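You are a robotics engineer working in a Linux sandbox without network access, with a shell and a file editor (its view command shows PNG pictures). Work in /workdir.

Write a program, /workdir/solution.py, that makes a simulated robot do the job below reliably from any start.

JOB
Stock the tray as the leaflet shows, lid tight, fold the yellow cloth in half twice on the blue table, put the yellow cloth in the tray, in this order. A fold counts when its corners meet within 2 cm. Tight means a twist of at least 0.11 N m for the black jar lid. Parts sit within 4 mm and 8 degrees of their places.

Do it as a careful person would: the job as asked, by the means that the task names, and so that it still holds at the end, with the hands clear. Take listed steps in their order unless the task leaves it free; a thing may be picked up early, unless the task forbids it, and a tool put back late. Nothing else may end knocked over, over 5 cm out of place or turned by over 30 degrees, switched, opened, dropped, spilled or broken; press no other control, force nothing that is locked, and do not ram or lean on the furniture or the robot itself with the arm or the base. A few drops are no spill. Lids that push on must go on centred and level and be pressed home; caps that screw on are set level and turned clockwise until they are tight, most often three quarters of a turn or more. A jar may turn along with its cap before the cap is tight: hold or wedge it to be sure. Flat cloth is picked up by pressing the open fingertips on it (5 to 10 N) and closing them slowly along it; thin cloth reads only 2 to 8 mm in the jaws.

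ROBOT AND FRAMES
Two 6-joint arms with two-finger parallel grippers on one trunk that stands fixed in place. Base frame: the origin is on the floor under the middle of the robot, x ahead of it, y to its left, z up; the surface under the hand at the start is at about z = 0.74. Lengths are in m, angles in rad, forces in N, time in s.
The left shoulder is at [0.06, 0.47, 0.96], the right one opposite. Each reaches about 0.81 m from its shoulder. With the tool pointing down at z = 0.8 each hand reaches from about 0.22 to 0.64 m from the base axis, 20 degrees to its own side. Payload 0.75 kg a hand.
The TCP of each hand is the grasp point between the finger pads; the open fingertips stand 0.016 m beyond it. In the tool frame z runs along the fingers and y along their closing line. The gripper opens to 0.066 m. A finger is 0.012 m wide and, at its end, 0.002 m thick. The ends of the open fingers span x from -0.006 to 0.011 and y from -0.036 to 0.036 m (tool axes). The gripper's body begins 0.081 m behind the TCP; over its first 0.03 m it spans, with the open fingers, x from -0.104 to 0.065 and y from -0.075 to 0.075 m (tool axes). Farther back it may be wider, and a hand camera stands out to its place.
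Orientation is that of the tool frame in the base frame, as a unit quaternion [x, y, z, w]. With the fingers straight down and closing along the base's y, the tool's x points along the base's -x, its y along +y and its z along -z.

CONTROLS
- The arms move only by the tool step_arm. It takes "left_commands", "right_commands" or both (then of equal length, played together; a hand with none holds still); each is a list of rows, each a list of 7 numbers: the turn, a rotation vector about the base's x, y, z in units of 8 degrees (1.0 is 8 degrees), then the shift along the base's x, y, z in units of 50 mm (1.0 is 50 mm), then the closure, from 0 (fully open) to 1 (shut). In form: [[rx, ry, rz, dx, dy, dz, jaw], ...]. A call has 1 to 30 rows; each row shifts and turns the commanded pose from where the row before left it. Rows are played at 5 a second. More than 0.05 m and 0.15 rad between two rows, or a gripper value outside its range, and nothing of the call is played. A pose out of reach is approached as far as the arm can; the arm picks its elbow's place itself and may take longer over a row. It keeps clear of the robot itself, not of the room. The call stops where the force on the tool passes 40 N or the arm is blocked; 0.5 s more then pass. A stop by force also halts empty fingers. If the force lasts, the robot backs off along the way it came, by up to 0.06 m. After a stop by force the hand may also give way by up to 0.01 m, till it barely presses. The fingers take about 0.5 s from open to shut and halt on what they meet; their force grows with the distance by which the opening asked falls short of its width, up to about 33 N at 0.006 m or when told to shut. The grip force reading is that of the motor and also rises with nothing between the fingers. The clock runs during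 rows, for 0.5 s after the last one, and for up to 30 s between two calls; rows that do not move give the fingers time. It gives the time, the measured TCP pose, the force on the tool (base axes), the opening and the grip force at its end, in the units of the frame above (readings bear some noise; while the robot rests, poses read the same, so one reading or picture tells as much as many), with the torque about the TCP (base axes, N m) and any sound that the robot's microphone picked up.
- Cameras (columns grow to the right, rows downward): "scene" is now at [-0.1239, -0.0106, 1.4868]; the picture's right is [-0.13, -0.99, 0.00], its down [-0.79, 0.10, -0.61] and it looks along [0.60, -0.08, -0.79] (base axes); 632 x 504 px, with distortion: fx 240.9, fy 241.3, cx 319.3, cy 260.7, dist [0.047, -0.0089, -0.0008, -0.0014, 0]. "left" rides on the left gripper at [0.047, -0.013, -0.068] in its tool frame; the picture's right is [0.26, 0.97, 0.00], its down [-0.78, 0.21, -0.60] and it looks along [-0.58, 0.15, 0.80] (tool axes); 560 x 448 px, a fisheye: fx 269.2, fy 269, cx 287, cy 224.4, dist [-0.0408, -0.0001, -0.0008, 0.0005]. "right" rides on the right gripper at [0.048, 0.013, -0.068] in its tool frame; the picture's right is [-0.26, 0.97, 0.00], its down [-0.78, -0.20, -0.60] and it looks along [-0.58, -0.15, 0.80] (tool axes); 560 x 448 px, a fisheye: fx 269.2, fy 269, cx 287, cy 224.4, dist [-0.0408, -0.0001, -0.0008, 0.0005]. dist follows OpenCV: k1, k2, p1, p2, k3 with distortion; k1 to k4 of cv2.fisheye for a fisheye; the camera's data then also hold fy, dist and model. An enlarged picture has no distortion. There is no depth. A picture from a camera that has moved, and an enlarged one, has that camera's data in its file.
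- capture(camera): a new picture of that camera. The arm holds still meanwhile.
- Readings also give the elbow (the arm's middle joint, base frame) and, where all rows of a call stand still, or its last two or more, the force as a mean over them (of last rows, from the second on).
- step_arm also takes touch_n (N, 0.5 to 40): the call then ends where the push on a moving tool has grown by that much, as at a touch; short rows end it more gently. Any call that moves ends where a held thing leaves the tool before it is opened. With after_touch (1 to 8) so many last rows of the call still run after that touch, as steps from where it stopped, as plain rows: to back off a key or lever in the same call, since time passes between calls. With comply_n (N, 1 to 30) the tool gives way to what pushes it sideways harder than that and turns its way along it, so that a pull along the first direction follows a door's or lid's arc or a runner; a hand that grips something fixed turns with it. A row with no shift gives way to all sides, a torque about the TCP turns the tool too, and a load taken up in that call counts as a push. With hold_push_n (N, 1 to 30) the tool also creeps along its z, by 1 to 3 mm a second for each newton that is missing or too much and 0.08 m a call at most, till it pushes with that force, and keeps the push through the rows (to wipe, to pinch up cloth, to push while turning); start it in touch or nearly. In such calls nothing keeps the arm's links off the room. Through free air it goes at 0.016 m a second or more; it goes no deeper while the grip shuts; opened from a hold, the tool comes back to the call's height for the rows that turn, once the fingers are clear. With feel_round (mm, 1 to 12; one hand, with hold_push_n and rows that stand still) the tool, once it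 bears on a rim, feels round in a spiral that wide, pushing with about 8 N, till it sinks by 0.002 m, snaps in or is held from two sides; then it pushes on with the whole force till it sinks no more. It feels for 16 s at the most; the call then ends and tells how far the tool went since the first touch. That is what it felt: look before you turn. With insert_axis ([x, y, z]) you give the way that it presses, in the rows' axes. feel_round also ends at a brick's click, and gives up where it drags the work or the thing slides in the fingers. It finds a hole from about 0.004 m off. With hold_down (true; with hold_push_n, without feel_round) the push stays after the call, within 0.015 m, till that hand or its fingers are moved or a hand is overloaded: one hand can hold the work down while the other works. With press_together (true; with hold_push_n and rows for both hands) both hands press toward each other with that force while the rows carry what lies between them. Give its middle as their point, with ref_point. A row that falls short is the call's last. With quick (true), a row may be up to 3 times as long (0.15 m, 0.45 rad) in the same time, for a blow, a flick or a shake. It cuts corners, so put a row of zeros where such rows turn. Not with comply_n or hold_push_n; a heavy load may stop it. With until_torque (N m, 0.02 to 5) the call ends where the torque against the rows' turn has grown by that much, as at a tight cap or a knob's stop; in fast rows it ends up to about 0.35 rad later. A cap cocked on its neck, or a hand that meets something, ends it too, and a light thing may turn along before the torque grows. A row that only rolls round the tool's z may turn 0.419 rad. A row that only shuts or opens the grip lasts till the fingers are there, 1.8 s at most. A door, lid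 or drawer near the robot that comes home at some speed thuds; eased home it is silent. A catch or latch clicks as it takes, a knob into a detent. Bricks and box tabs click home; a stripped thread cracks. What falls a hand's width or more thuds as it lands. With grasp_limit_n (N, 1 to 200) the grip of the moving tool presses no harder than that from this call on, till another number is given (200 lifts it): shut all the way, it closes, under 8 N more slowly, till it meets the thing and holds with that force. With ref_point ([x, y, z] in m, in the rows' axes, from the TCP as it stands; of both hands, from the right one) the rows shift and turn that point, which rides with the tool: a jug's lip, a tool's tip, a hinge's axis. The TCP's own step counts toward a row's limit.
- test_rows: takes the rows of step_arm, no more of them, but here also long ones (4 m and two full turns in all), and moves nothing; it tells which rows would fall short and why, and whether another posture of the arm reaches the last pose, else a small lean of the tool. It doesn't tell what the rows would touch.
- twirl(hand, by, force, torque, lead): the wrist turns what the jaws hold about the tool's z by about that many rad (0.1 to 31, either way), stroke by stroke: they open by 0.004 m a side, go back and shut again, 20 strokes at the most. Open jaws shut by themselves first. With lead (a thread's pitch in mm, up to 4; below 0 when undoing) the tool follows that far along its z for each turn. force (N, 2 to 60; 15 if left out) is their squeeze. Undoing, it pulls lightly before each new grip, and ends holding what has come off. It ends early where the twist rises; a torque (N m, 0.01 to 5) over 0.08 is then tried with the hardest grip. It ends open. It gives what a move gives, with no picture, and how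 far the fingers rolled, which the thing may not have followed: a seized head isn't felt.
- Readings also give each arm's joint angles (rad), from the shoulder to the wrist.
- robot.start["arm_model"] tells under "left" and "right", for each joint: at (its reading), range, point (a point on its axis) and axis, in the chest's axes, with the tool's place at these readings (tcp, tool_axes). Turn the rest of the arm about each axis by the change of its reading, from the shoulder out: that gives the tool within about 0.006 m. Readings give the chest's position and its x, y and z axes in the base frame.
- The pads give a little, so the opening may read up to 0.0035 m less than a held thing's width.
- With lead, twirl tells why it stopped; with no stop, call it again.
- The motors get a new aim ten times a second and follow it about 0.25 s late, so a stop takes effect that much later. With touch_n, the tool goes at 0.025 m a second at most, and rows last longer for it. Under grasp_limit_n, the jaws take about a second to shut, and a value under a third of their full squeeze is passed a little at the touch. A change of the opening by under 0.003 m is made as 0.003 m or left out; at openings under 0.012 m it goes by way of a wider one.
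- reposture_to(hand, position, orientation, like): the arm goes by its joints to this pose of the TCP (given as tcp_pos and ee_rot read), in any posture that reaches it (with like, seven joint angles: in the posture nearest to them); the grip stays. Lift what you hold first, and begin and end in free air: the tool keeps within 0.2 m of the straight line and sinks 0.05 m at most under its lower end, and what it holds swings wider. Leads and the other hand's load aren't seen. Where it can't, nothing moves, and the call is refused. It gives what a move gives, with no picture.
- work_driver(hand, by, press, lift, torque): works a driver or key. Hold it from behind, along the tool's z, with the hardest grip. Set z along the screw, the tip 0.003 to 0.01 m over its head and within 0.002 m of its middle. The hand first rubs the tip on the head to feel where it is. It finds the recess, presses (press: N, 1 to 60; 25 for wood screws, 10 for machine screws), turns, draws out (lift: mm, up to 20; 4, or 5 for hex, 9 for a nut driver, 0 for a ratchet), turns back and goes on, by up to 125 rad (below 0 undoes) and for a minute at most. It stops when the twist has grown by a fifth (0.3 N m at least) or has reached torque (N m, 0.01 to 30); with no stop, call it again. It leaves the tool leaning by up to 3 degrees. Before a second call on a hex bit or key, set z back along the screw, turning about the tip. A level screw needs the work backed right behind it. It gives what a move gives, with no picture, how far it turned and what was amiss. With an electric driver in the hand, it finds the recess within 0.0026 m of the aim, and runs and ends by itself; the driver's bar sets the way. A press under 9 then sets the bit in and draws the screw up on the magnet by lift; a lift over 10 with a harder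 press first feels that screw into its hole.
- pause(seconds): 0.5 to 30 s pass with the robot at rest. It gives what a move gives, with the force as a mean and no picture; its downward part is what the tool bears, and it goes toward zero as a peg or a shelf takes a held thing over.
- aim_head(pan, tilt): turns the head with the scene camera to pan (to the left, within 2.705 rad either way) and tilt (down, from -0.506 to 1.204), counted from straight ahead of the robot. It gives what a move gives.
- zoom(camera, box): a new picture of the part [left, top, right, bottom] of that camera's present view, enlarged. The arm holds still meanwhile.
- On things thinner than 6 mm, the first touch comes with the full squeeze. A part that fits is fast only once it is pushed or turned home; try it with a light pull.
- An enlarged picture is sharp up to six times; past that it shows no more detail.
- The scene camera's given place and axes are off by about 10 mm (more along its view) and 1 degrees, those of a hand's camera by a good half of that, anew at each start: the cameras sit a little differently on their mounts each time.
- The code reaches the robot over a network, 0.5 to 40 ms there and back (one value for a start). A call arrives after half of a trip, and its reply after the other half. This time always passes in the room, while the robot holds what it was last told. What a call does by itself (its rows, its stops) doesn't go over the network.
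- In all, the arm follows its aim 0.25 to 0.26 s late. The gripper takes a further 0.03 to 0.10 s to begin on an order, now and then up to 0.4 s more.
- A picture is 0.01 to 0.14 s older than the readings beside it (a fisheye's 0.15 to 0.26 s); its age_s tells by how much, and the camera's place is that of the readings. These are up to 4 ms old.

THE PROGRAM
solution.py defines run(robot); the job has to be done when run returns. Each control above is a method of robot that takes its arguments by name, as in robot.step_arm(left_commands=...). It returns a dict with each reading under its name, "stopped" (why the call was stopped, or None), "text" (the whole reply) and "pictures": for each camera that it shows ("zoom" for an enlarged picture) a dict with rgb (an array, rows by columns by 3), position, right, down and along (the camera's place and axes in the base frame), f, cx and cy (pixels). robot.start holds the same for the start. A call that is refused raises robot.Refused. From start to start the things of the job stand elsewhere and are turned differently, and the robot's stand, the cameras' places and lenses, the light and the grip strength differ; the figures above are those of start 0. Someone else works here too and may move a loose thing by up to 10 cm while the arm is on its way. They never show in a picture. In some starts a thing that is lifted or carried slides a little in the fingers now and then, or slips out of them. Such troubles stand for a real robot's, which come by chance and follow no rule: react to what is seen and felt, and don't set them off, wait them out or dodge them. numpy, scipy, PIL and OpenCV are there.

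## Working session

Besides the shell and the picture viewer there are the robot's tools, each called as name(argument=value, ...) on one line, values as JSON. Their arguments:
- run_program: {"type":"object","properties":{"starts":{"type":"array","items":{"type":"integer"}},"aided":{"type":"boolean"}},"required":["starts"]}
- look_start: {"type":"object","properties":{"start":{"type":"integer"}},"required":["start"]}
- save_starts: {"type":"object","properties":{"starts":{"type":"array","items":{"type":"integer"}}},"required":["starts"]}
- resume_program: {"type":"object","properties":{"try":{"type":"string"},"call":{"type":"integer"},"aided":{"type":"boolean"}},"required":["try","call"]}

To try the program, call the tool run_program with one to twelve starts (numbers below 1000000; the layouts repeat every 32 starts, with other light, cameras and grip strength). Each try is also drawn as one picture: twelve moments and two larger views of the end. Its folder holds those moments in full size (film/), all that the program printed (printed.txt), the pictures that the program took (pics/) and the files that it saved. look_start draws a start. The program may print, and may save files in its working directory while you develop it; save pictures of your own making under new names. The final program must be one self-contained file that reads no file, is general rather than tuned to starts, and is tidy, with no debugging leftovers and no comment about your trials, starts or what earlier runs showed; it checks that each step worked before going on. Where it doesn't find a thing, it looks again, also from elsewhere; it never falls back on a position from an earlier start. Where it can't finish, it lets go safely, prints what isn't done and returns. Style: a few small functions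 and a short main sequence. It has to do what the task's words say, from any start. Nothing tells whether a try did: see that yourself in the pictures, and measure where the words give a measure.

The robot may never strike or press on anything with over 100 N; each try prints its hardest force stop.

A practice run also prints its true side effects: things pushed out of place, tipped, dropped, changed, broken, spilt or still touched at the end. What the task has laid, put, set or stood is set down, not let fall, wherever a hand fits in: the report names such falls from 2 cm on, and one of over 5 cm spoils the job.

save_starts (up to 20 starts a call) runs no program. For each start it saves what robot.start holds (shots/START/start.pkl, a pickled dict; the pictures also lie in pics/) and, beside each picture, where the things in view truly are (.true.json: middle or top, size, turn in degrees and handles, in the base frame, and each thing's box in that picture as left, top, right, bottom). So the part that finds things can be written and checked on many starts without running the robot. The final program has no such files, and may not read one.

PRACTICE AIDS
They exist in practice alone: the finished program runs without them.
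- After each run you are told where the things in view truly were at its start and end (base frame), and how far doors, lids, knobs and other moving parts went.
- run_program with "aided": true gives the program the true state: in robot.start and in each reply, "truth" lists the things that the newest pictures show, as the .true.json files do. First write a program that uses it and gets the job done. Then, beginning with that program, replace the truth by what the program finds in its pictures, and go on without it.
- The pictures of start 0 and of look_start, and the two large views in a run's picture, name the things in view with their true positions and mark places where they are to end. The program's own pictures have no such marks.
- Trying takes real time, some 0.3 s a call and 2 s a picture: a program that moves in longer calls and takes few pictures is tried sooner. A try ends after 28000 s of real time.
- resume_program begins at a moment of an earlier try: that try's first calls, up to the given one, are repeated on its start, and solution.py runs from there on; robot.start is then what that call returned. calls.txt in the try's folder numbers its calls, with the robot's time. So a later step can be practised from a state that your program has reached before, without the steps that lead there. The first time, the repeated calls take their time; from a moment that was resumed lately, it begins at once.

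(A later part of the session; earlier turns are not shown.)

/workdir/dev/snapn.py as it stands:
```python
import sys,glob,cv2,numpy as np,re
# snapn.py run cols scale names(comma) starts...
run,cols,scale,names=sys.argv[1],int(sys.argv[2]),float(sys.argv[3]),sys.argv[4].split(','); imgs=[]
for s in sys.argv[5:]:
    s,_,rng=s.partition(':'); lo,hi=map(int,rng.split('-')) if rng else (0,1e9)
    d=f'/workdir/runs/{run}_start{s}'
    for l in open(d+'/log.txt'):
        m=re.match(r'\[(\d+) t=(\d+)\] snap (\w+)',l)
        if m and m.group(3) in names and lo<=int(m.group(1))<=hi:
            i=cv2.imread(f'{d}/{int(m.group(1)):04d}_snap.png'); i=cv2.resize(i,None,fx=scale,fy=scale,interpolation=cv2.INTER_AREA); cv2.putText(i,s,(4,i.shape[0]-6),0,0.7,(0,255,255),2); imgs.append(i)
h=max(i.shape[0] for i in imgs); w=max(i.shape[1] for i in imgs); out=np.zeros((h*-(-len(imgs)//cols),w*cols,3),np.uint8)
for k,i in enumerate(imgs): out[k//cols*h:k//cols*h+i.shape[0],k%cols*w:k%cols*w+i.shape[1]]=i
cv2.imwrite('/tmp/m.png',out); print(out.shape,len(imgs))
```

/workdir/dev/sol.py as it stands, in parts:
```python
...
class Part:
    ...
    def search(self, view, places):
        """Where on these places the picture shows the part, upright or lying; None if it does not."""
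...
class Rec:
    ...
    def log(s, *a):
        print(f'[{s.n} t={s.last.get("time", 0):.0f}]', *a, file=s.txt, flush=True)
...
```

```bash
cd /workdir && for s in 2 4 22; do echo "== $s"; awk '/snap fold1/{f=1} f&&/(\] pinch|\] snap)/{print} /snap fold2/{exit}' runs/024_start$s/log.txt | sed -E 's/np.float64//g; s/array//g' | cut -c1-260; done; python3 dev/snapn.py 024 4 0.7 fold1,lay,fold2 2:210-250 4:152-187 22:170-211
```

```text
== 2
[210 t=322] snap fold1 ([[0.278, 0.208, 0.743], [0.278, -0.082, 0.759], [0.271, -0.103, 0.743], [0.275, 0.211, 0.753]], 0.5) [290, 27, 314, 11, 311, 293] []
[236 t=355] pinch left [ 0.2984 -0.1022  0.744 ] -91 [ 0.64  0.05 -0.76] width 0.0023  tips [ 0.3252 -0.0699  0.745 ] truth ([[0.28, 0.207, 0.743], [0.281, -0.074, 0.759], [0.286, -0.091, 0.745], [0.277, 0.21, 0.753]], 0.45)
[238 t=356] pinch right [ 0.4159 -0.1041  0.744 ] -91 [-0.02  0.07 -1.  ] width 0.0043 again tips [ 0.4186 -0.0569  0.7416] truth ([[0.28, 0.207, 0.743], [0.281, -0.074, 0.759], [0.286, -0.091, 0.745], [0.277, 0.21, 0.753]], 0.45)
[240 t=361] snap lay ([[0.183, 0.005, 0.754], [0.222, 0.033, 1.064], [0.204, 0.036, 1.052], [0.184, 0.009, 0.753]], 0.08) [314, 22, 301, 4, 300, 314] [('left', ([ 0.214, -0.012,  1.048]), 0.0023), ('right', ([ 0.21 , -0.106,  1.056]), 0.0039)]
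[242 t=365] snap lay ([[0.272, 0.036, 0.743], [0.51, 0.034, 0.863], [0.491, 0.034, 0.853], [0.272, 0.032, 0.745]], 0.38) [267, 21, 244, 4, 245, 266] [('left', ([ 0.504, -0.013,  0.851]), 0.0023), ('right', ([ 0.507, -0.109,  0.849]), 0.0039)]
[245 t=369] snap held ([[0.271, 0.036, 0.741], [0.298, 0.04, 0.77], [0.286, 0.043, 0.754], [0.27, 0.033, 0.743]], 0.26) [40, 20, 22, 4, 21, 40] [('left', ([ 0.3  , -0.005,  0.754]), 0.0023), ('right', ([ 0.303, -0.101,  0.753]), 0.0039)]
[250 t=380] snap fold2 ([[0.271, 0.036, 0.741], [0.302, 0.04, 0.773], [0.287, 0.043, 0.758], [0.27, 0.033, 0.743]], 0.26) [45, 21, 25, 4, 24, 44] []
== 4
[152 t=226] snap fold1 ([[0.265, -0.049, 0.742], [0.269, 0.257, 0.741], [0.287, 0.267, 0.752], [0.274, -0.03, 0.742]], 0.5) [306, 23, 297, 21, 317, 287] []
[173 t=252] pinch left [ 0.2773 -0.0499  0.744 ] -91 [ 0.64  0.04 -0.76] width 0.0025  tips [ 0.3144 -0.0193  0.7464] truth ([[0.29, -0.035, 0.755], [0.27, 0.252, 0.741], [0.288, 0.26, 0.752], [0.283, -0.021, 0.753]], 0.44)
[175 t=253] pinch right [ 0.4058 -0.0532  0.744 ] -91 [-0.02  0.07 -1.  ] width 0.0023  tips [ 0.4035 -0.0133  0.7432] truth ([[0.29, -0.035, 0.755], [0.27, 0.252, 0.741], [0.288, 0.26, 0.752], [0.283, -0.021, 0.753]], 0.44)
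[177 t=258] snap lay ([[0.2, 0.026, 1.042], [0.17, -0.026, 0.744], [0.173, 0.017, 0.761], [0.211, 0.024, 1.049]], 0.08) [304, 46, 291, 13, 282, 312] [('left', ([ 0.206, -0.014,  1.047]), 0.0022), ('right', ([ 0.205, -0.11 ,  1.049]), 0.0023)]
[179 t=263] snap lay ([[0.501, 0.024, 0.842], [0.257, -0.02, 0.753], [0.277, 0.032, 0.749], [0.507, 0.021, 0.848]], 0.42) [263, 56, 251, 9, 243, 271] [('left', ([ 0.503, -0.019,  0.847]), 0.0022), ('right', ([ 0.499, -0.111,  0.852]), 0.0022)]
[182 t=267] snap held ([[0.272, 0.024, 0.746], [0.254, -0.021, 0.754], [0.275, 0.034, 0.748], [0.278, 0.017, 0.75]], 0.28) [49, 59, 17, 10, 11, 45] [('left', ([ 0.278, -0.019,  0.755]), 0.0022), ('right', ([ 0.286, -0.112,  0.753]), 0.0022)]
[187 t=284] snap fold2 ([[0.272, 0.026, 0.742], [0.255, -0.021, 0.754], [0.275, 0.033, 0.749], [0.276, 0.022, 0.745]], 0.28) [51, 58, 12, 6, 10, 49] []
== 22
[170 t=244] snap fold1 ([[0.322, -0.08, 0.745], [0.342, -0.078, 0.747], [0.336, 0.232, 0.752], [0.331, 0.229, 0.741]], 0.5) [20, 310, 12, 309, 312, 307] []
[197 t=279] pinch left [ 0.3505 -0.0791  0.744 ] -92 [ 0.64  0.03 -0.76] width 0.0034 again tips [ 0.3555 -0.0322  0.7459] truth ([[0.33, -0.039, 0.741], [0.347, -0.035, 0.744], [0.334, 0.222, 0.749], [0.33, 0.224, 0.741]], 0.42)
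[199 t=280] pinch right [ 0.4668 -0.0832  0.744 ] -92 [-0.01  0.07 -1.  ] width 0.004 again tips [ 0.467  -0.035   0.7416] truth ([[0.33, -0.038, 0.741], [0.347, -0.035, 0.744], [0.334, 0.222, 0.749], [0.33, 0.224, 0.741]], 0.42)
[201 t=285] snap lay ([[0.261, 0.035, 1.04], [0.264, 0.017, 1.042], [0.232, 0.039, 0.767], [0.22, 0.003, 0.753]], 0.09) [18, 278, 40, 292, 275, 293] [('left', ([0.267, 0.012, 1.043]), 0.0031), ('right', ([ 0.268, -0.105,  1.053]), 0.0037)]
[203 t=290] snap lay ([[0.553, 0.028, 0.845], [0.556, 0.01, 0.849], [0.341, 0.052, 0.752], [0.323, 0.022, 0.746]], 0.39) [19, 240, 35, 250, 233, 255] [('left', ([0.558, 0.006, 0.852]), 0.0031), ('right', ([ 0.559, -0.111,  0.848]), 0.0037)]
[206 t=294] snap held ([[0.357, 0.036, 0.749], [0.359, 0.017, 0.752], [0.342, 0.053, 0.752], [0.322, 0.021, 0.749]], 0.26) [19, 40, 38, 38, 23, 37] [('left', ([0.361, 0.012, 0.754]), 0.0031), ('right', ([ 0.35 , -0.1  ,  0.755]), 0.0037)]
[211 t=310] snap fold2 ([[0.353, 0.041, 0.742], [0.344, 0.025, 0.746], [0.341, 0.054, 0.752], [0.318, 0.023, 0.746]], 0.26) [19, 30, 39, 40, 20, 26] []
(1059, 1768, 3) 12
```

View /tmp/m.png

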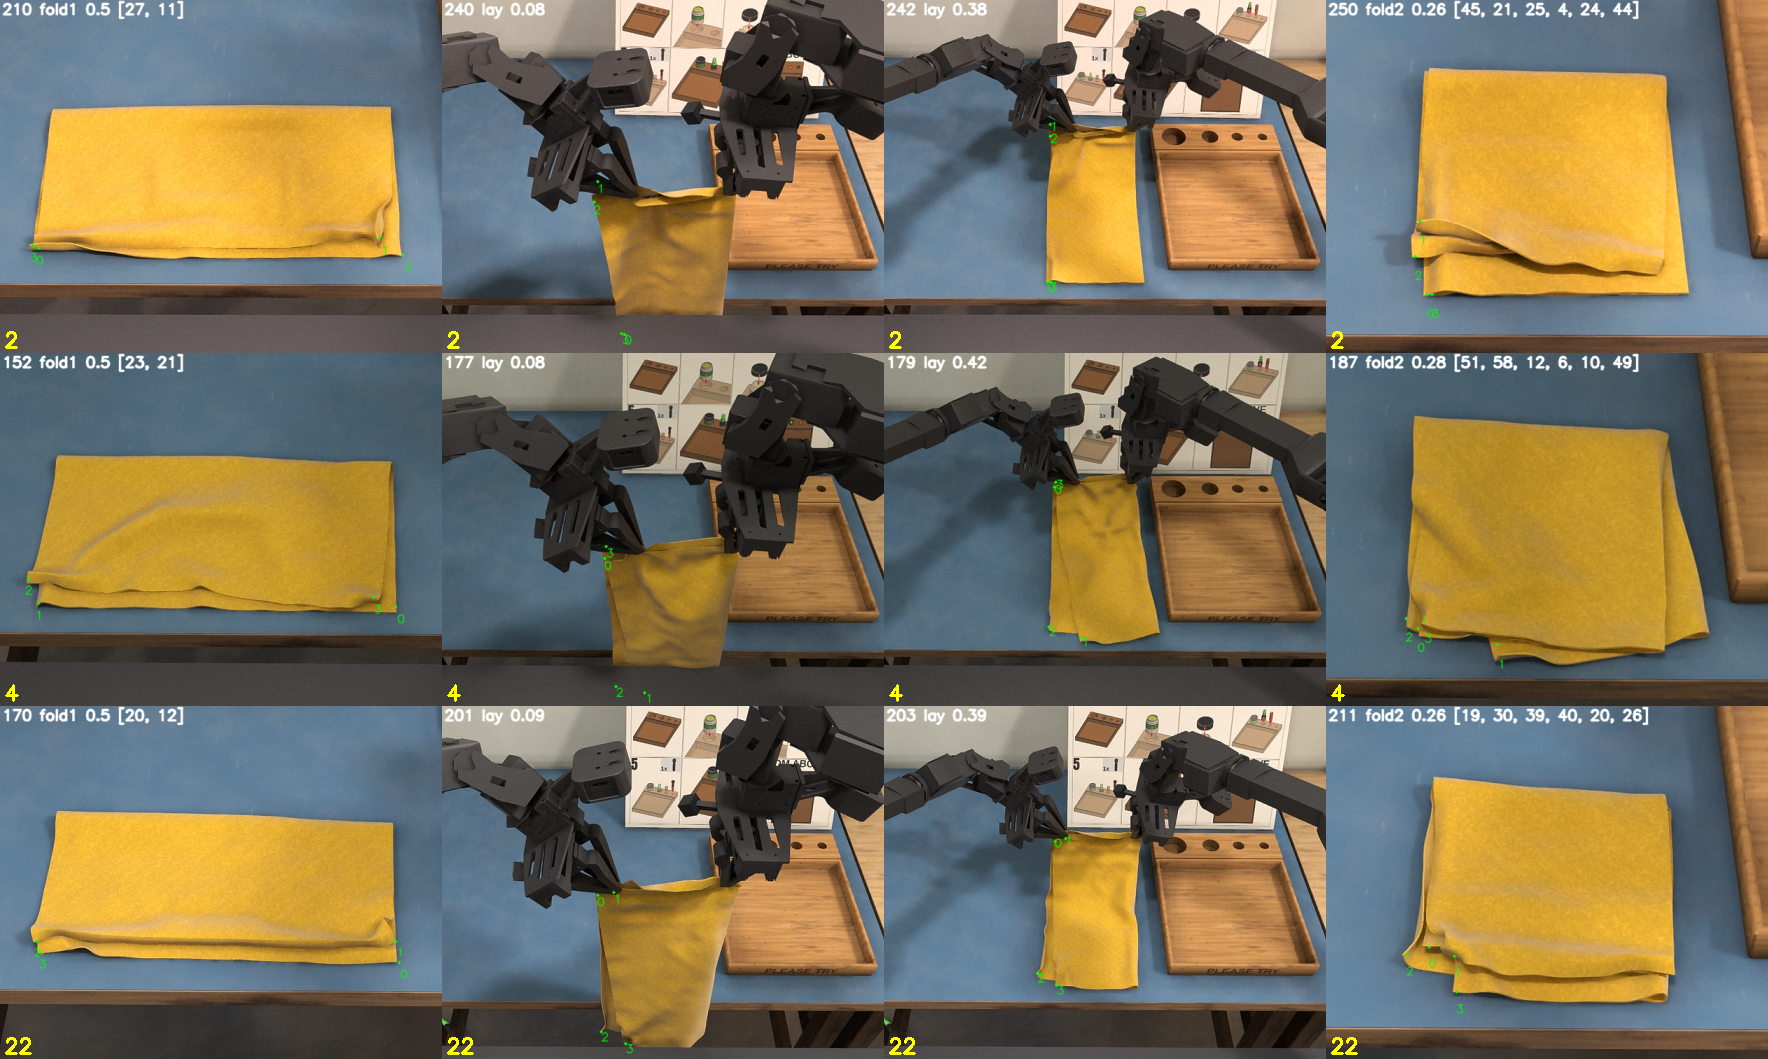

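```bash
cd /workdir && cat > dev/landing.py <<'EOF'
import sys,re,ast,glob,numpy as np
np.set_printoptions(precision=0,suppress=True)
for run in sys.argv[1:]:
  for d in sorted(glob.glob(f'/workdir/runs/{run}_start*')):
    held=None; var=''; widths=[]; lags=[]
    for l in open(d+'/log.txt'):
        if '] variant' in l: var=l.split('variant ')[1][:6]
        if '] pinch' in l: widths.append(re.search(r'width (\S+)',l).group(1)+('a' if 'again' in l else ''))
        if '] sweep' in l: lags.append(re.search(r'lag (\S+)',l).group(1))
        m=re.search(r'snap (held|fold1) \((\[\[.*?\]\])',l)
        if not m: continue
        c=np.array(ast.literal_eval(m.group(2)))
        if m.group(1)=='held':
            t=re.findall(r'array\(\[(.*?)\]\)',l)
            if len(t)==2: held=(c,np.array([[float(v) for v in u.split(',')] for u in t]),widths[-2:],lags[-2:])
        elif held:
            out=[]
            for k,side in enumerate((1,-1)):
                i=np.argsort(-side*c[:,1])[:2]; i=i[np.argsort(held[0][i,2])]
                lo,hi=c[i]; out.append(f'{"LR"[k]} gap {1000*(hi-lo)*[1,side,1]} tips {1000*(held[1][k]-lo)[:2]*[1,side]}')
            print(d.split('/')[-1],var,*out,held[2],held[3]); held=None
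EOF
python3 dev/landing.py 022 024; python3 dev/snapn.py 024 4 0.7 fold1 0 2 3 4 6 7 8 9 22
```

```text
022_start0 {'inse L gap [ 2. -7.  2.] tips [  6. -17.] R gap [ 5. -5.  3.] tips [  7. -16.] ['0.0016', '0.002'] []
022_start18 {'inse L gap [ 6. -6.  7.] tips [ 15. -11.] R gap [  3. -11.  14.] tips [ 10. -16.] ['0.0015', '0.0013'] []
022_start22 {'inse L gap [4. 5. 9.] tips [11. -1.] R gap [ 3. -4. 16.] tips [ 11. -14.] ['0.0019', '0.0015'] []
022_start7 {'inse L gap [-8.  1. 10.] tips [ 1. -6.] R gap [-2. -7.  6.] tips [  9. -17.] ['0.0018', '0.0016'] []
022_start8 {'inse L gap [  2. -12.  12.] tips [  4. -16.] R gap [ 3. -6. -3.] tips [  0. -13.] ['0.002', '0.0022'] []
022_start9 {'inse L gap [6. 7. 8.] tips [ 9. -9.] R gap [ -4. -12.   9.] tips [  5. -14.] ['0.0018', '0.0015'] []
024_start0 0.028  L gap [9. 1. 8.] tips [ 20. -32.] R gap [ 3. -4.  1.] tips [ 18. -32.] ['0.002', '0.0018'] ['0.7', '-3.6']
024_start2 0.028  L gap [-3.  3. 10.] tips [ 15. -31.] R gap [  7. -21.  16.] tips [ 31. -39.] ['0.0023', '0.0051'] ['0.8', '-0.6']
024_start22 0.028  L gap [ 5.  3. 11.] tips [ 21. -22.] R gap [20. -2.  2.] tips [ 23. -32.] ['0.0022', '0.0022'] ['-0.3', '1.4']
024_start3 0.014  L gap [12.  1.  2.] tips [ 27. -15.] R gap [10. -3.  7.] tips [ 23. -21.] ['0.0023', '0.0023'] ['-2.7', '2.7']
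024_start4 0.014  L gap [18. 10. 11.] tips [21. -9.] R gap [  9. -19.   0.] tips [ 12. -15.] ['0.002', '0.0016'] ['4.5', '-5.8']
024_start6 0.014  L gap [ 2. -2.  5.] tips [16. -8.] R gap [  9. -12.   8.] tips [ 28. -13.] ['0.0019', '0.0019'] ['0.9', '3.0']
024_start7 0.028  L gap [7. 2. 9.] tips [ 25. -27.] R gap [ 12. -10.   5.] tips [ 31. -33.] ['0.0022', '0.0021'] ['0.5', '0.2']
024_start8 0.028  L gap [ -3. -16.   7.] tips [  7. -36.] R gap [ 9. -4.  3.] tips [ 21. -34.] ['0.0029', '0.0029'] ['3.2', '-1.5']
024_start9 0.014  L gap [-3. -3.  6.] tips [ 19. -17.] R gap [12. -6.  2.] tips [20. -9.] ['0.0027', '0.002'] ['3.1', '-5.2']
(1059, 1768, 3) 9
```

View /tmp/m.png

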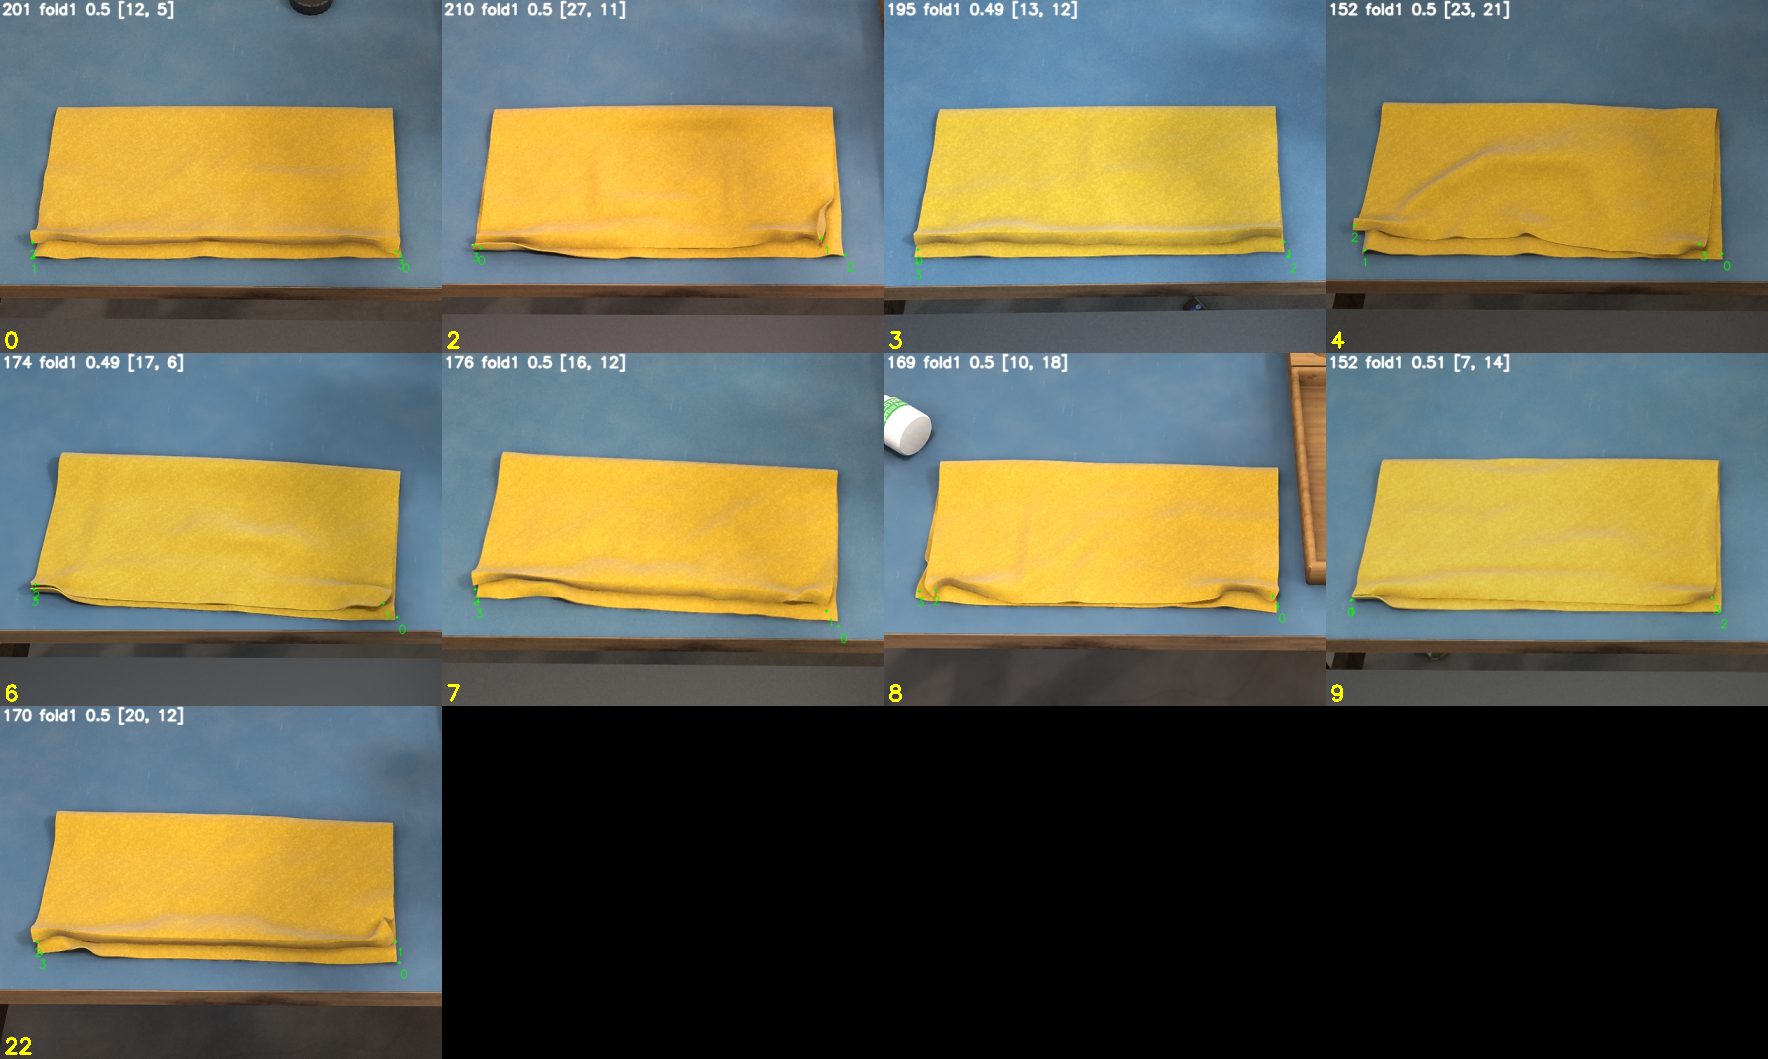

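```bash
cd /workdir && cat exp/crease.py; ls runs | sed 's/_start.*//' | uniq -c | tr '\n' ' '; ls runs/021*; grep -v "\] move\|\] press" runs/021*/log.txt | sed -E 's/np.float64//g; s/array//g' | cut -c1-220 | tail -30
```

```text
VARIANT={}
def corners(): return np.array(truth('yellow cloth')['own_corners'])
def shot(b,name,at,r=0.06):
    v=b.look(np.array(at),r); img=np.uint8(v.rgb).copy()
    cv2.putText(img,f'{REC.n} {name}',(3,25),0,0.8,(255,255,255),2,cv2.LINE_AA); draw('snap',img)
    trace('shot',name,np.round(corners()*1000).astype(int).tolist())
def poke(b,arm,at,heading,force=8):
    arm.closure=1.0
    pose=tool(level(at),heading)@frame(-TIPS)
    arm.move(raised(pose,0.035)); arm.move(raised(pose,0.006),speed=0.08); arm.press(force); arm.move(raised(pose,0.035))
def run(robot):
    b=resumed(robot); L,R=b.arms
    release(L); b.park()
    o=see_cloth(b); c=corners(); mid=c.mean(0)
    shot(b,'c1 before',c[1]); shot(b,'c0 before',c[0])
    b.travel(R,tool(level(c[1],0.06),0))
    inward=unit((mid-c[1])*[1,1,0])
    poke(b,R,c[1]+0.008*inward,0); b.park(R); shot(b,'c1 poked tip',c[1])
    b.travel(R,tool(level(c[1],0.06),0))
    for d in (0.018,0.03): poke(b,R,c[1]+d*inward,0,15)
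    b.park(R); shot(b,'c1 poked more',c[1])
    # fresh places on the near edge
    o=see_cloth(b); end=o.end(-b.desk[:3,0],0.06); out=end.pose[:3,0]
    for arm,y,bite,wait in ((L,-0.148,0.016,0),(L,-0.07,0.022,0),(R,0.0,0.032,0),(R,0.07,0.012,0)):
        BITES[1]=bite
        o=see_cloth(b); end=o.end(-b.desk[:3,0],0.06); out=end.pose[:3,0]
        at=apply(end.pose,(0,y,0)); ok=pinch(b,arm,o.spot(at,out))
        arm.move(raised(arm.pose,0.03)); trace('held',bite,arm.width)
        arm.move(raised(arm.pose,-0.043),speed=0.08)
        release(arm); b.park(arm); shot(b,f'bite {bite}',at)
    shot(b,'all',mid,0.2)
      1 002       1 004       1 005       1 006       3 007       2 008       3 009      12 010       3 011       2 012       7 013       8 014       8 015       8 016       1 017       1 018       1 019      12 020       1 021      12 022       1 023      12 024 0143_snap.png
0144_snap.png
0151_snap.png
0162_snap.png
0182_snap.png
0202_snap.png
0221_snap.png
0239_snap.png
0240_snap.png
calls.txt
film
film.png
log.pkl
log.txt
p0000_zoom.png
p0142_zoom.png
p0143_zoom.png
p0144_zoom.png
p0151_zoom.png
p0162_zoom.png
p0163_zoom.png
p0164_zoom.png
p0167_left.png
p0177_left.png
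p0182_zoom.png
p0183_zoom.png
p0186_left.png
p0197_left.png
p0202_zoom.png
p0203_zoom.png
p0206_right.png
p0216_right.png
p0221_zoom.png
p0222_zoom.png
p0225_right.png
p0234_right.png
p0239_zoom.png
p0240_zoom.png
pics
printed.txt
solution.py
[143 t=217] shot c1 before [[609, -119, 753], [305, -121, 755], [300, 192, 741], [609, 188, 741]]
[144 t=217] shot c0 before [[609, -119, 753], [305, -121, 755], [300, 192, 741], [609, 188, 741]]
[151 t=229] shot c1 poked tip [[609, -119, 753], [304, -123, 752], [300, 192, 741], [609, 188, 741]]
[162 t=243] shot c1 poked more [[609, -119, 753], [304, -122, 751], [300, 192, 741], [609, 188, 741]]
[167 t=249] spot left [0.2991 0.1836 0.742 ] [ 1. -1.  0.] 0.5
[177 t=259] pinch left [0.2991 0.1836 0.742 ] 180 [-0. -0. -1.] width 0.002 tips [0.3174 0.1878 0.7582] truth ([[0.604, -0.115, 0.753], [0.298, -0.109, 0.751], [0.316, 0.195, 0.759], [0.596, 0.199, 0.741]], 0.94)
[178 t=260] held 0.016 0.002
[182 t=266] shot bite 0.016 [[601, -115, 753], [296, -100, 751], [299, 194, 754], [596, 199, 741]]
[186 t=272] spot left [0.304  0.1176 0.742 ] [ 0. -6.  0.] 1.3
[197 t=283] pinch left [0.304  0.1176 0.742 ] 177 [-0. -0. -1.] width 0.0015 tips [0.329  0.1129 0.7568] truth ([[0.597, -0.115, 0.753], [0.293, -0.087, 0.752], [0.292, 0.19, 0.751], [0.597, 0.199, 0.741]], 0.91)
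[198 t=284] held 0.022 0.0015
[202 t=291] shot bite 0.022 [[597, -115, 753], [295, -80, 751], [294, 188, 753], [597, 198, 741]]
[206 t=298] spot right [0.3012 0.0545 0.742 ] [1. 0. 0.] 0.8
[216 t=307] pinch right [0.3012 0.0545 0.742 ] 178 [ 0.01  0.17 -0.98] width 0.0018 tips [0.338  0.0457 0.7508] truth ([[0.594, -0.116, 0.753], [0.295, -0.066, 0.753], [0.291, 0.193, 0.746], [0.598, 0.198, 0.741]], 0.89)
[217 t=308] held 0.032 0.0018
[221 t=315] shot bite 0.032 [[596, -116, 753], [297, -67, 752], [291, 192, 747], [598, 198, 741]]
[225 t=321] spot right [ 0.3006 -0.0141  0.742 ] [ 1. -1.  0.] 0.9
[234 t=330] pinch right [ 0.3006 -0.0141  0.742 ] -178 [-0.  0. -1.] width 0.0 tips [ 0.3162 -0.0183  0.7527] truth ([[0.596, -0.116, 0.753], [0.297, -0.066, 0.753], [0.291, 0.192, 0.748], [0.598, 0.198, 0.741]], 0.89)
[235 t=331] held 0.012 0.0
[239 t=338] shot bite 0.012 [[596, -116, 753], [297, -66, 753], [291, 192, 748], [598, 198, 741]]
[240 t=338] shot all [[596, -116, 753], [297, -66, 753], [291, 192, 748], [598, 198, 741]]
```

```bash
cd /workdir && cat exp/fold2.py | cut -c1-200; for r in 017 018 019; do echo "== $r"; ls -d runs/${r}*; grep -v "\] move\|\] press" runs/${r}*/log.txt | sed -E 's/np.float64//g; s/array//g' | cut -c1-200 | tail -12; done
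```

```text
def gaps():
    c=np.array(truth('yellow cloth')['own_corners']); return [round(1000*length(c[i]-c[j])) for i,j in ((0,1),(1,2),(2,3),(3,0),(0,2),(1,3))]
def shot(b,name,c=None,r=0.2):
    v=b.look(np.array(truth('yellow cloth')['centre']) if c is None else c,r); t=truth('yellow cloth')
    trace('shot',name,cloth_truth(),gaps(),[a.width for a in b.arms])
    img=np.uint8(v.rgb).copy(); px=lambda p:tuple(int(round(u)) for u in v.project(p))
    for k,c in enumerate(t['own_corners']): cv2.circle(img,px(c),2,(0,255,0),-1); cv2.putText(img,f'{k}',px(np.add(c,(-0.015,0.0,0))),0,0.45,(0,255,0),1,cv2.LINE_AA)
    cv2.putText(img,f'{REC.n} {name} {gaps()}',(3,16),0,0.55,(255,255,255),2,cv2.LINE_AA); draw('snap',img)
def gather_pose(b,arm,at,along,span):
    things,best=b.obstacles(),(np.inf,None)
    for lean in (0,10,20,-10,-20,28,36):
        for side in (90,-90):
            heading=bearing(along)+side
            pose=tool(level(at),heading,lean)@frame(-TIPS)
            roll=abs(wrapped(heading-bearing(at-arm.shoulder)))/90
            best=min(best,(effort(arm,pose,span,things)+abs(lean)/12+roll,pose),key=lambda b:b[0])
    return best[1]
def touch(b,arm,pose,span,force):
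    arm.closure=1-span/OPEN
    b.travel(arm,arm.within_reach(raised(pose,0.06))); arm.move(raised(pose,0.03)); arm.lower(raised(pose,0.006)); arm.press(force)
    trace('touch',arm.side,fingertips(arm),np.round((fingertips(arm)-apply(pose,TIPS))*1000,1),np.round(pose[:3,2],2))
def gather(b,places,along,span=0.04):
    for arm,at in places.items(): touch(b,arm,gather_pose(b,arm,at,along,span),span,7)
    cs=np.linspace(1-span/OPEN,1,8)[1:].tolist()+[1.0]*3
    r=b.robot.step_arm(**{a.side+'_commands':[[0.0]*6+[c] for c in cs] for a in places},hold_push_n=7,insert_axis=[0,0,-1.0])
    for a in places: a.reply=r; a.closure=1.0
    trace('gathered',[(fingertips(a),a.width,a.force) for a in places],r['stopped'])
def iron(b,arm,tip,out):
    touch(b,arm,gather_pose(b,arm,tip-0.032*out,out,0.05),0.006,3)
    cs=np.linspace(arm.closure,1-0.044/OPEN,7)[1:]; arm.closure=float(cs[-1])
    arm.press(3,[arm.nudge(out*0.019/6)[:6]+[float(c)] for c in cs]+arm.rest(2))
    arm.move(raised(arm.pose,0.03),shifted(arm.pose,(0.05,0.08,0.1)))
def run(robot):
    b=resumed(robot); L,R=b.arms
    set_down(b); release(L); b.park(); o=see_cloth(b); shot(b,'flat')
    tip=o.points[(o.points@(-1,1,0)).argmax()]
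    iron(b,L,tip,unit((-1,1,0))); shot(b,'ironed')
    b.park(); o=see_cloth(b); box,size=o.box(b.desk); trace('box',box[:3,3],bearing(box[:3,0]),size)
    X,Y=box[:3,0],box[:3,1]
    local=apply(inv(box),o.points); near=np.median(local[(abs(local[:,1])<0.12)&(local[:,0]<0),0])
    at={a:apply(box,(near+0.16,a.sign*(size[1]/2-0.015),0)) for a in b.arms}
    gather(b,at,X); shot(b,'gathered')
    turns={a:upright(a) for a in b.arms}; p={a:level(fingertips(a)) for a in b.arms}
    guide({a:[p[a]+z*UP+x*X for x,z in ((0,0.05),(0,0.19),(-0.2,0.18))] for a in b.arms},turns,0.12); shot(b,'hang',r=0.25)
    guide({a:[p[a]+z*UP+x*X for x,z in ((-0.17,0.15),(-0.02,0.05),(0.01,0.012))] for a in b.arms},turns,0.1)
    release(L,R); b.park(); o=see_cloth(b); shot(b,'fold1'); checkpoint(b,'fold1')
    box,size=o.box(b.desk); trace('box',box[:3,3],bearing(box[:3,0]),size); X,Y=box[:3,0],box[:3,1]
    gather(b,{L:box[:3,3]},Y,0.05); shot(b,'gathered2')
    turns={L:upright(L)}; p=level(fingertips(L))
    guide({L:[p+z*UP+y*Y for y,z in ((0,0.05),(0,0.19),(0.12,0.18))]},turns,0.12); shot(b,'hang2',r=0.25)
    guide({L:[p+z*UP+y*Y for y,z in ((0.09,0.15),(-0.06,0.05),(-0.09,0.014))]},turns,0.1)
    release(L); b.park(); shot(b,'fold2',r=0.13); checkpoint(b,'fold2')
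    o=see_cloth(b); box,size=o.box(b.desk); trace('box',box[:3,3],bearing(box[:3,0]),size)
    inner=pinch(b,R,Spot(apply(box,(0,-size[1]/2,0)),-box[:3,1]),4)
    if inner is None: return
    turn={R:upright(R,wrapped(bearing(b.tray.pose[:3,0])-bearing(box[:3,0])))}; well=b.tray.pose@frame((*Tray.WELL,Tray.FLOOR))
    guide({R:[level(inner+0.04*box[:3,1],0.1),level(inner+0.04*box[:3,1],0.19),apply(well,(0,0.07,0.18))]},turn,0.12); shot(b,'hang3',r=0.2)
    guide({R:[apply(well,(0,y,z)) for y,z in ((0.07,0.13),(0.0,0.07),(-0.045,0.015))]},turn,0.08); release(R); b.park(); shot(b,'end',r=0.13)
== 017
runs/017_start8
[163 t=226] spot left [0.416  0.2351 0.742 ] 0.0 (([ 0., -3.,  2.]), 0.0)
[170 t=234] closed [ 6.9  4.6 -1.2]
[173 t=236] pinch left [0.416  0.2321 0.744 ] 92 [ 0.   -0.04 -1.  ] width 0.0029 inner [0.4189 0.1895 0.7416] tips [0.4103 0.1875 0.7561] truth ([[0.357, -0.081, 0.741], [0.368, 0.209, 0.748], [0.361
[175 t=240] snap fold2 held ([[0.357, -0.082, 0.741], [0.365, -0.03, 0.748], [0.358, -0.027, 0.757], [0.372, -0.06, 0.743]], 0.26) [('left', ([ 0.419, -0.039,  0.754]), 0.0029), ('right', ([ 0.297, -0
[179 t=245] snap fold2 ([[0.357, -0.082, 0.741], [0.368, -0.056, 0.764], [0.359, -0.077, 0.763], [0.373, -0.06, 0.742]], 0.26) [('left', ([0.298, 0.448, 1.049]), 0.0347), ('right', ([ 0.297, -0.447,  
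[179 t=245] box [ 0.4295 -0.0035  0.742 ] 0.0 [0.169 0.163] 0.2521337890625
[182 t=250] spot right [ 0.4095 -0.085   0.742 ] 0.0 (([0., 4., 6.]), 0.0)
[188 t=258] closed [ 2.6 -0.5 -3.6]
[191 t=259] pinch right [ 0.4095 -0.081   0.748 ] -90 [ 0.14 -0.01 -0.99] width 0.0052 inner [ 0.4283 -0.0318  0.7481] tips [ 0.4241 -0.034   0.7538] truth ([[0.397, -0.057, 0.741], [0.377, -0.024, 0.
[193 t=263] snap hang ([[0.431, -0.168, 0.887], [0.401, -0.167, 0.952], [0.426, -0.185, 0.907], [0.412, -0.159, 0.914]], 0.1) [('left', ([0.298, 0.448, 1.049]), 0.0347), ('right', ([ 0.443, -0.162,  0
[197 t=271] snap end ([[0.419, -0.281, 0.747], [0.393, -0.278, 0.773], [0.401, -0.299, 0.75], [0.408, -0.265, 0.755]], 0.23) [('left', ([0.298, 0.448, 1.049]), 0.0347), ('right', ([ 0.298, -0.449,  1.
[197 t=271] {'name': 'yellow cloth', 'centre': [0.447, -0.216, 0.756], 'corners': [[0.371, -0.14, 0.751], [0.401, -0.299, 0.75], [0.526, -0.287, 0.758], [0.522, -0.143, 0.747]], 'top_z': 0.781, 'own_c
== 018
runs/018_start0
[187 t=283] spot left [0.3886 0.2211 0.742 ] 0.0 (([ 0., -6.,  2.]), 0.0)
[194 t=291] closed [ 5.   4.7 -0.5]
[197 t=293] pinch left [0.3886 0.2151 0.744 ] 86 [-0.   -0.04 -1.  ] width 0.0029 inner [0.3867 0.1742 0.7415] tips [0.3814 0.1697 0.7595] truth ([[0.289, -0.088, 0.741], [0.327, 0.206, 0.744], [0.331
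[199 t=297] snap fold2 held ([[0.289, -0.088, 0.741], [0.328, -0.002, 0.746], [0.312, -0.036, 0.775], [0.297, -0.073, 0.742]], 0.26) [('left', ([ 0.366, -0.055,  0.754]), 0.0029), ('right', ([ 0.297, 
[203 t=303] snap fold2 ([[0.289, -0.088, 0.741], [0.332, -0.009, 0.752], [0.304, -0.089, 0.748], [0.297, -0.073, 0.742]], 0.26) [('left', ([0.295, 0.449, 1.048]), 0.0348), ('right', ([ 0.297, -0.451, 
[203 t=303] box [ 0.3768 -0.0161  0.742 ] -4.332305908203125 [0.174  0.1644] 0.26176757812499996
[206 t=308] spot right [ 0.3506 -0.0965  0.742 ] 0.0 (([0., 1., 6.]), 0.0)
[212 t=315] closed [ 5.7 -3.5 -3.2]
[215 t=317] pinch right [ 0.3506 -0.0955  0.748 ] -94 [ 0.01  0.1  -1.  ] width 0.0047 inner [ 0.3547 -0.0417  0.746 ] tips [ 0.3521 -0.0399  0.7571] truth ([[0.313, -0.078, 0.751], [0.334, -0.004, 0.
[217 t=321] snap hang ([[0.395, -0.259, 0.92], [0.379, -0.201, 0.89], [0.358, -0.24, 0.951], [0.365, -0.249, 0.917]], 0.12) [('left', ([0.295, 0.449, 1.048]), 0.0348), ('right', ([ 0.393, -0.217,  0.9
[221 t=329] snap end ([[0.345, -0.366, 0.747], [0.372, -0.276, 0.761], [0.35, -0.348, 0.754], [0.339, -0.326, 0.749]], 0.24) [('left', ([0.295, 0.449, 1.048]), 0.0348), ('right', ([ 0.296, -0.447,  1.
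[221 t=329] {'name': 'yellow cloth', 'centre': [0.412, -0.27, 0.755], 'corners': [[0.33, -0.203, 0.768], [0.345, -0.366, 0.747], [0.447, -0.351, 0.76], [0.496, -0.203, 0.75]], 'top_z': 0.777, 'own_cor
== 019
runs/019_start8
[196 t=279] box [0.4411 0.0915 0.742 ] 2.9038190841674805 [0.166  0.3255]
[203 t=289] touch left [0.4425 0.0917 0.7407] [1.4 0.2 0.7] [ 0.  0. -1.]
[204 t=293] gathered [(([0.4426, 0.09  , 0.7408]), 0.0027, ([-2.3,  1.9, 10.5]))] None
[205 t=293] shot gathered2 ([[0.397, -0.053, 0.741], [0.375, 0.211, 0.741], [0.386, 0.232, 0.741], [0.412, -0.031, 0.751]], 0.43) [265, 24, 264, 28, 285, 245] [0.0027, 0.0351]
[207 t=297] shot hang2 ([[0.405, 0.208, 0.77], [0.415, 0.245, 0.78], [0.421, 0.23, 0.745], [0.417, 0.205, 0.788]], 0.09) [40, 39, 50, 22, 37, 41] [0.0025, 0.0351]
[211 t=306] shot fold2 ([[0.376, 0.111, 0.747], [0.388, 0.129, 0.741], [0.396, 0.158, 0.742], [0.396, 0.097, 0.744]], 0.27) [22, 30, 61, 25, 51, 33] [0.0346, 0.0351]
[212 t=306] box [0.4502 0.0706 0.742 ] -0.3897552490234375 [0.1647 0.1822]
[215 t=311] spot right [ 0.4496 -0.0205  0.742 ] 0.0 (([0., 5., 6.]), 0.0)
[222 t=319] closed [ 5.6 -6.  -0.8]
[225 t=320] pinch right [ 0.4496 -0.0155  0.748 ] -90 [ 0.17  0.09 -0.98] width 0.0052 inner [0.4499 0.0398 0.7476] tips [0.4508 0.0388 0.7603] truth ([[0.374, 0.123, 0.746], [0.387, 0.139, 0.741], [0
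[227 t=324] shot hang3 ([[0.393, -0.163, 0.8], [0.407, -0.143, 0.799], [0.411, -0.137, 0.766], [0.409, -0.156, 0.822]], 0.08) [24, 34, 59, 28, 46, 26] [0.0346, 0.005]
[231 t=332] shot end ([[0.382, -0.195, 0.749], [0.389, -0.173, 0.75], [0.392, -0.149, 0.747], [0.399, -0.205, 0.754]], 0.25) [23, 24, 57, 20, 47, 34] [0.0346, 0.0349]
```

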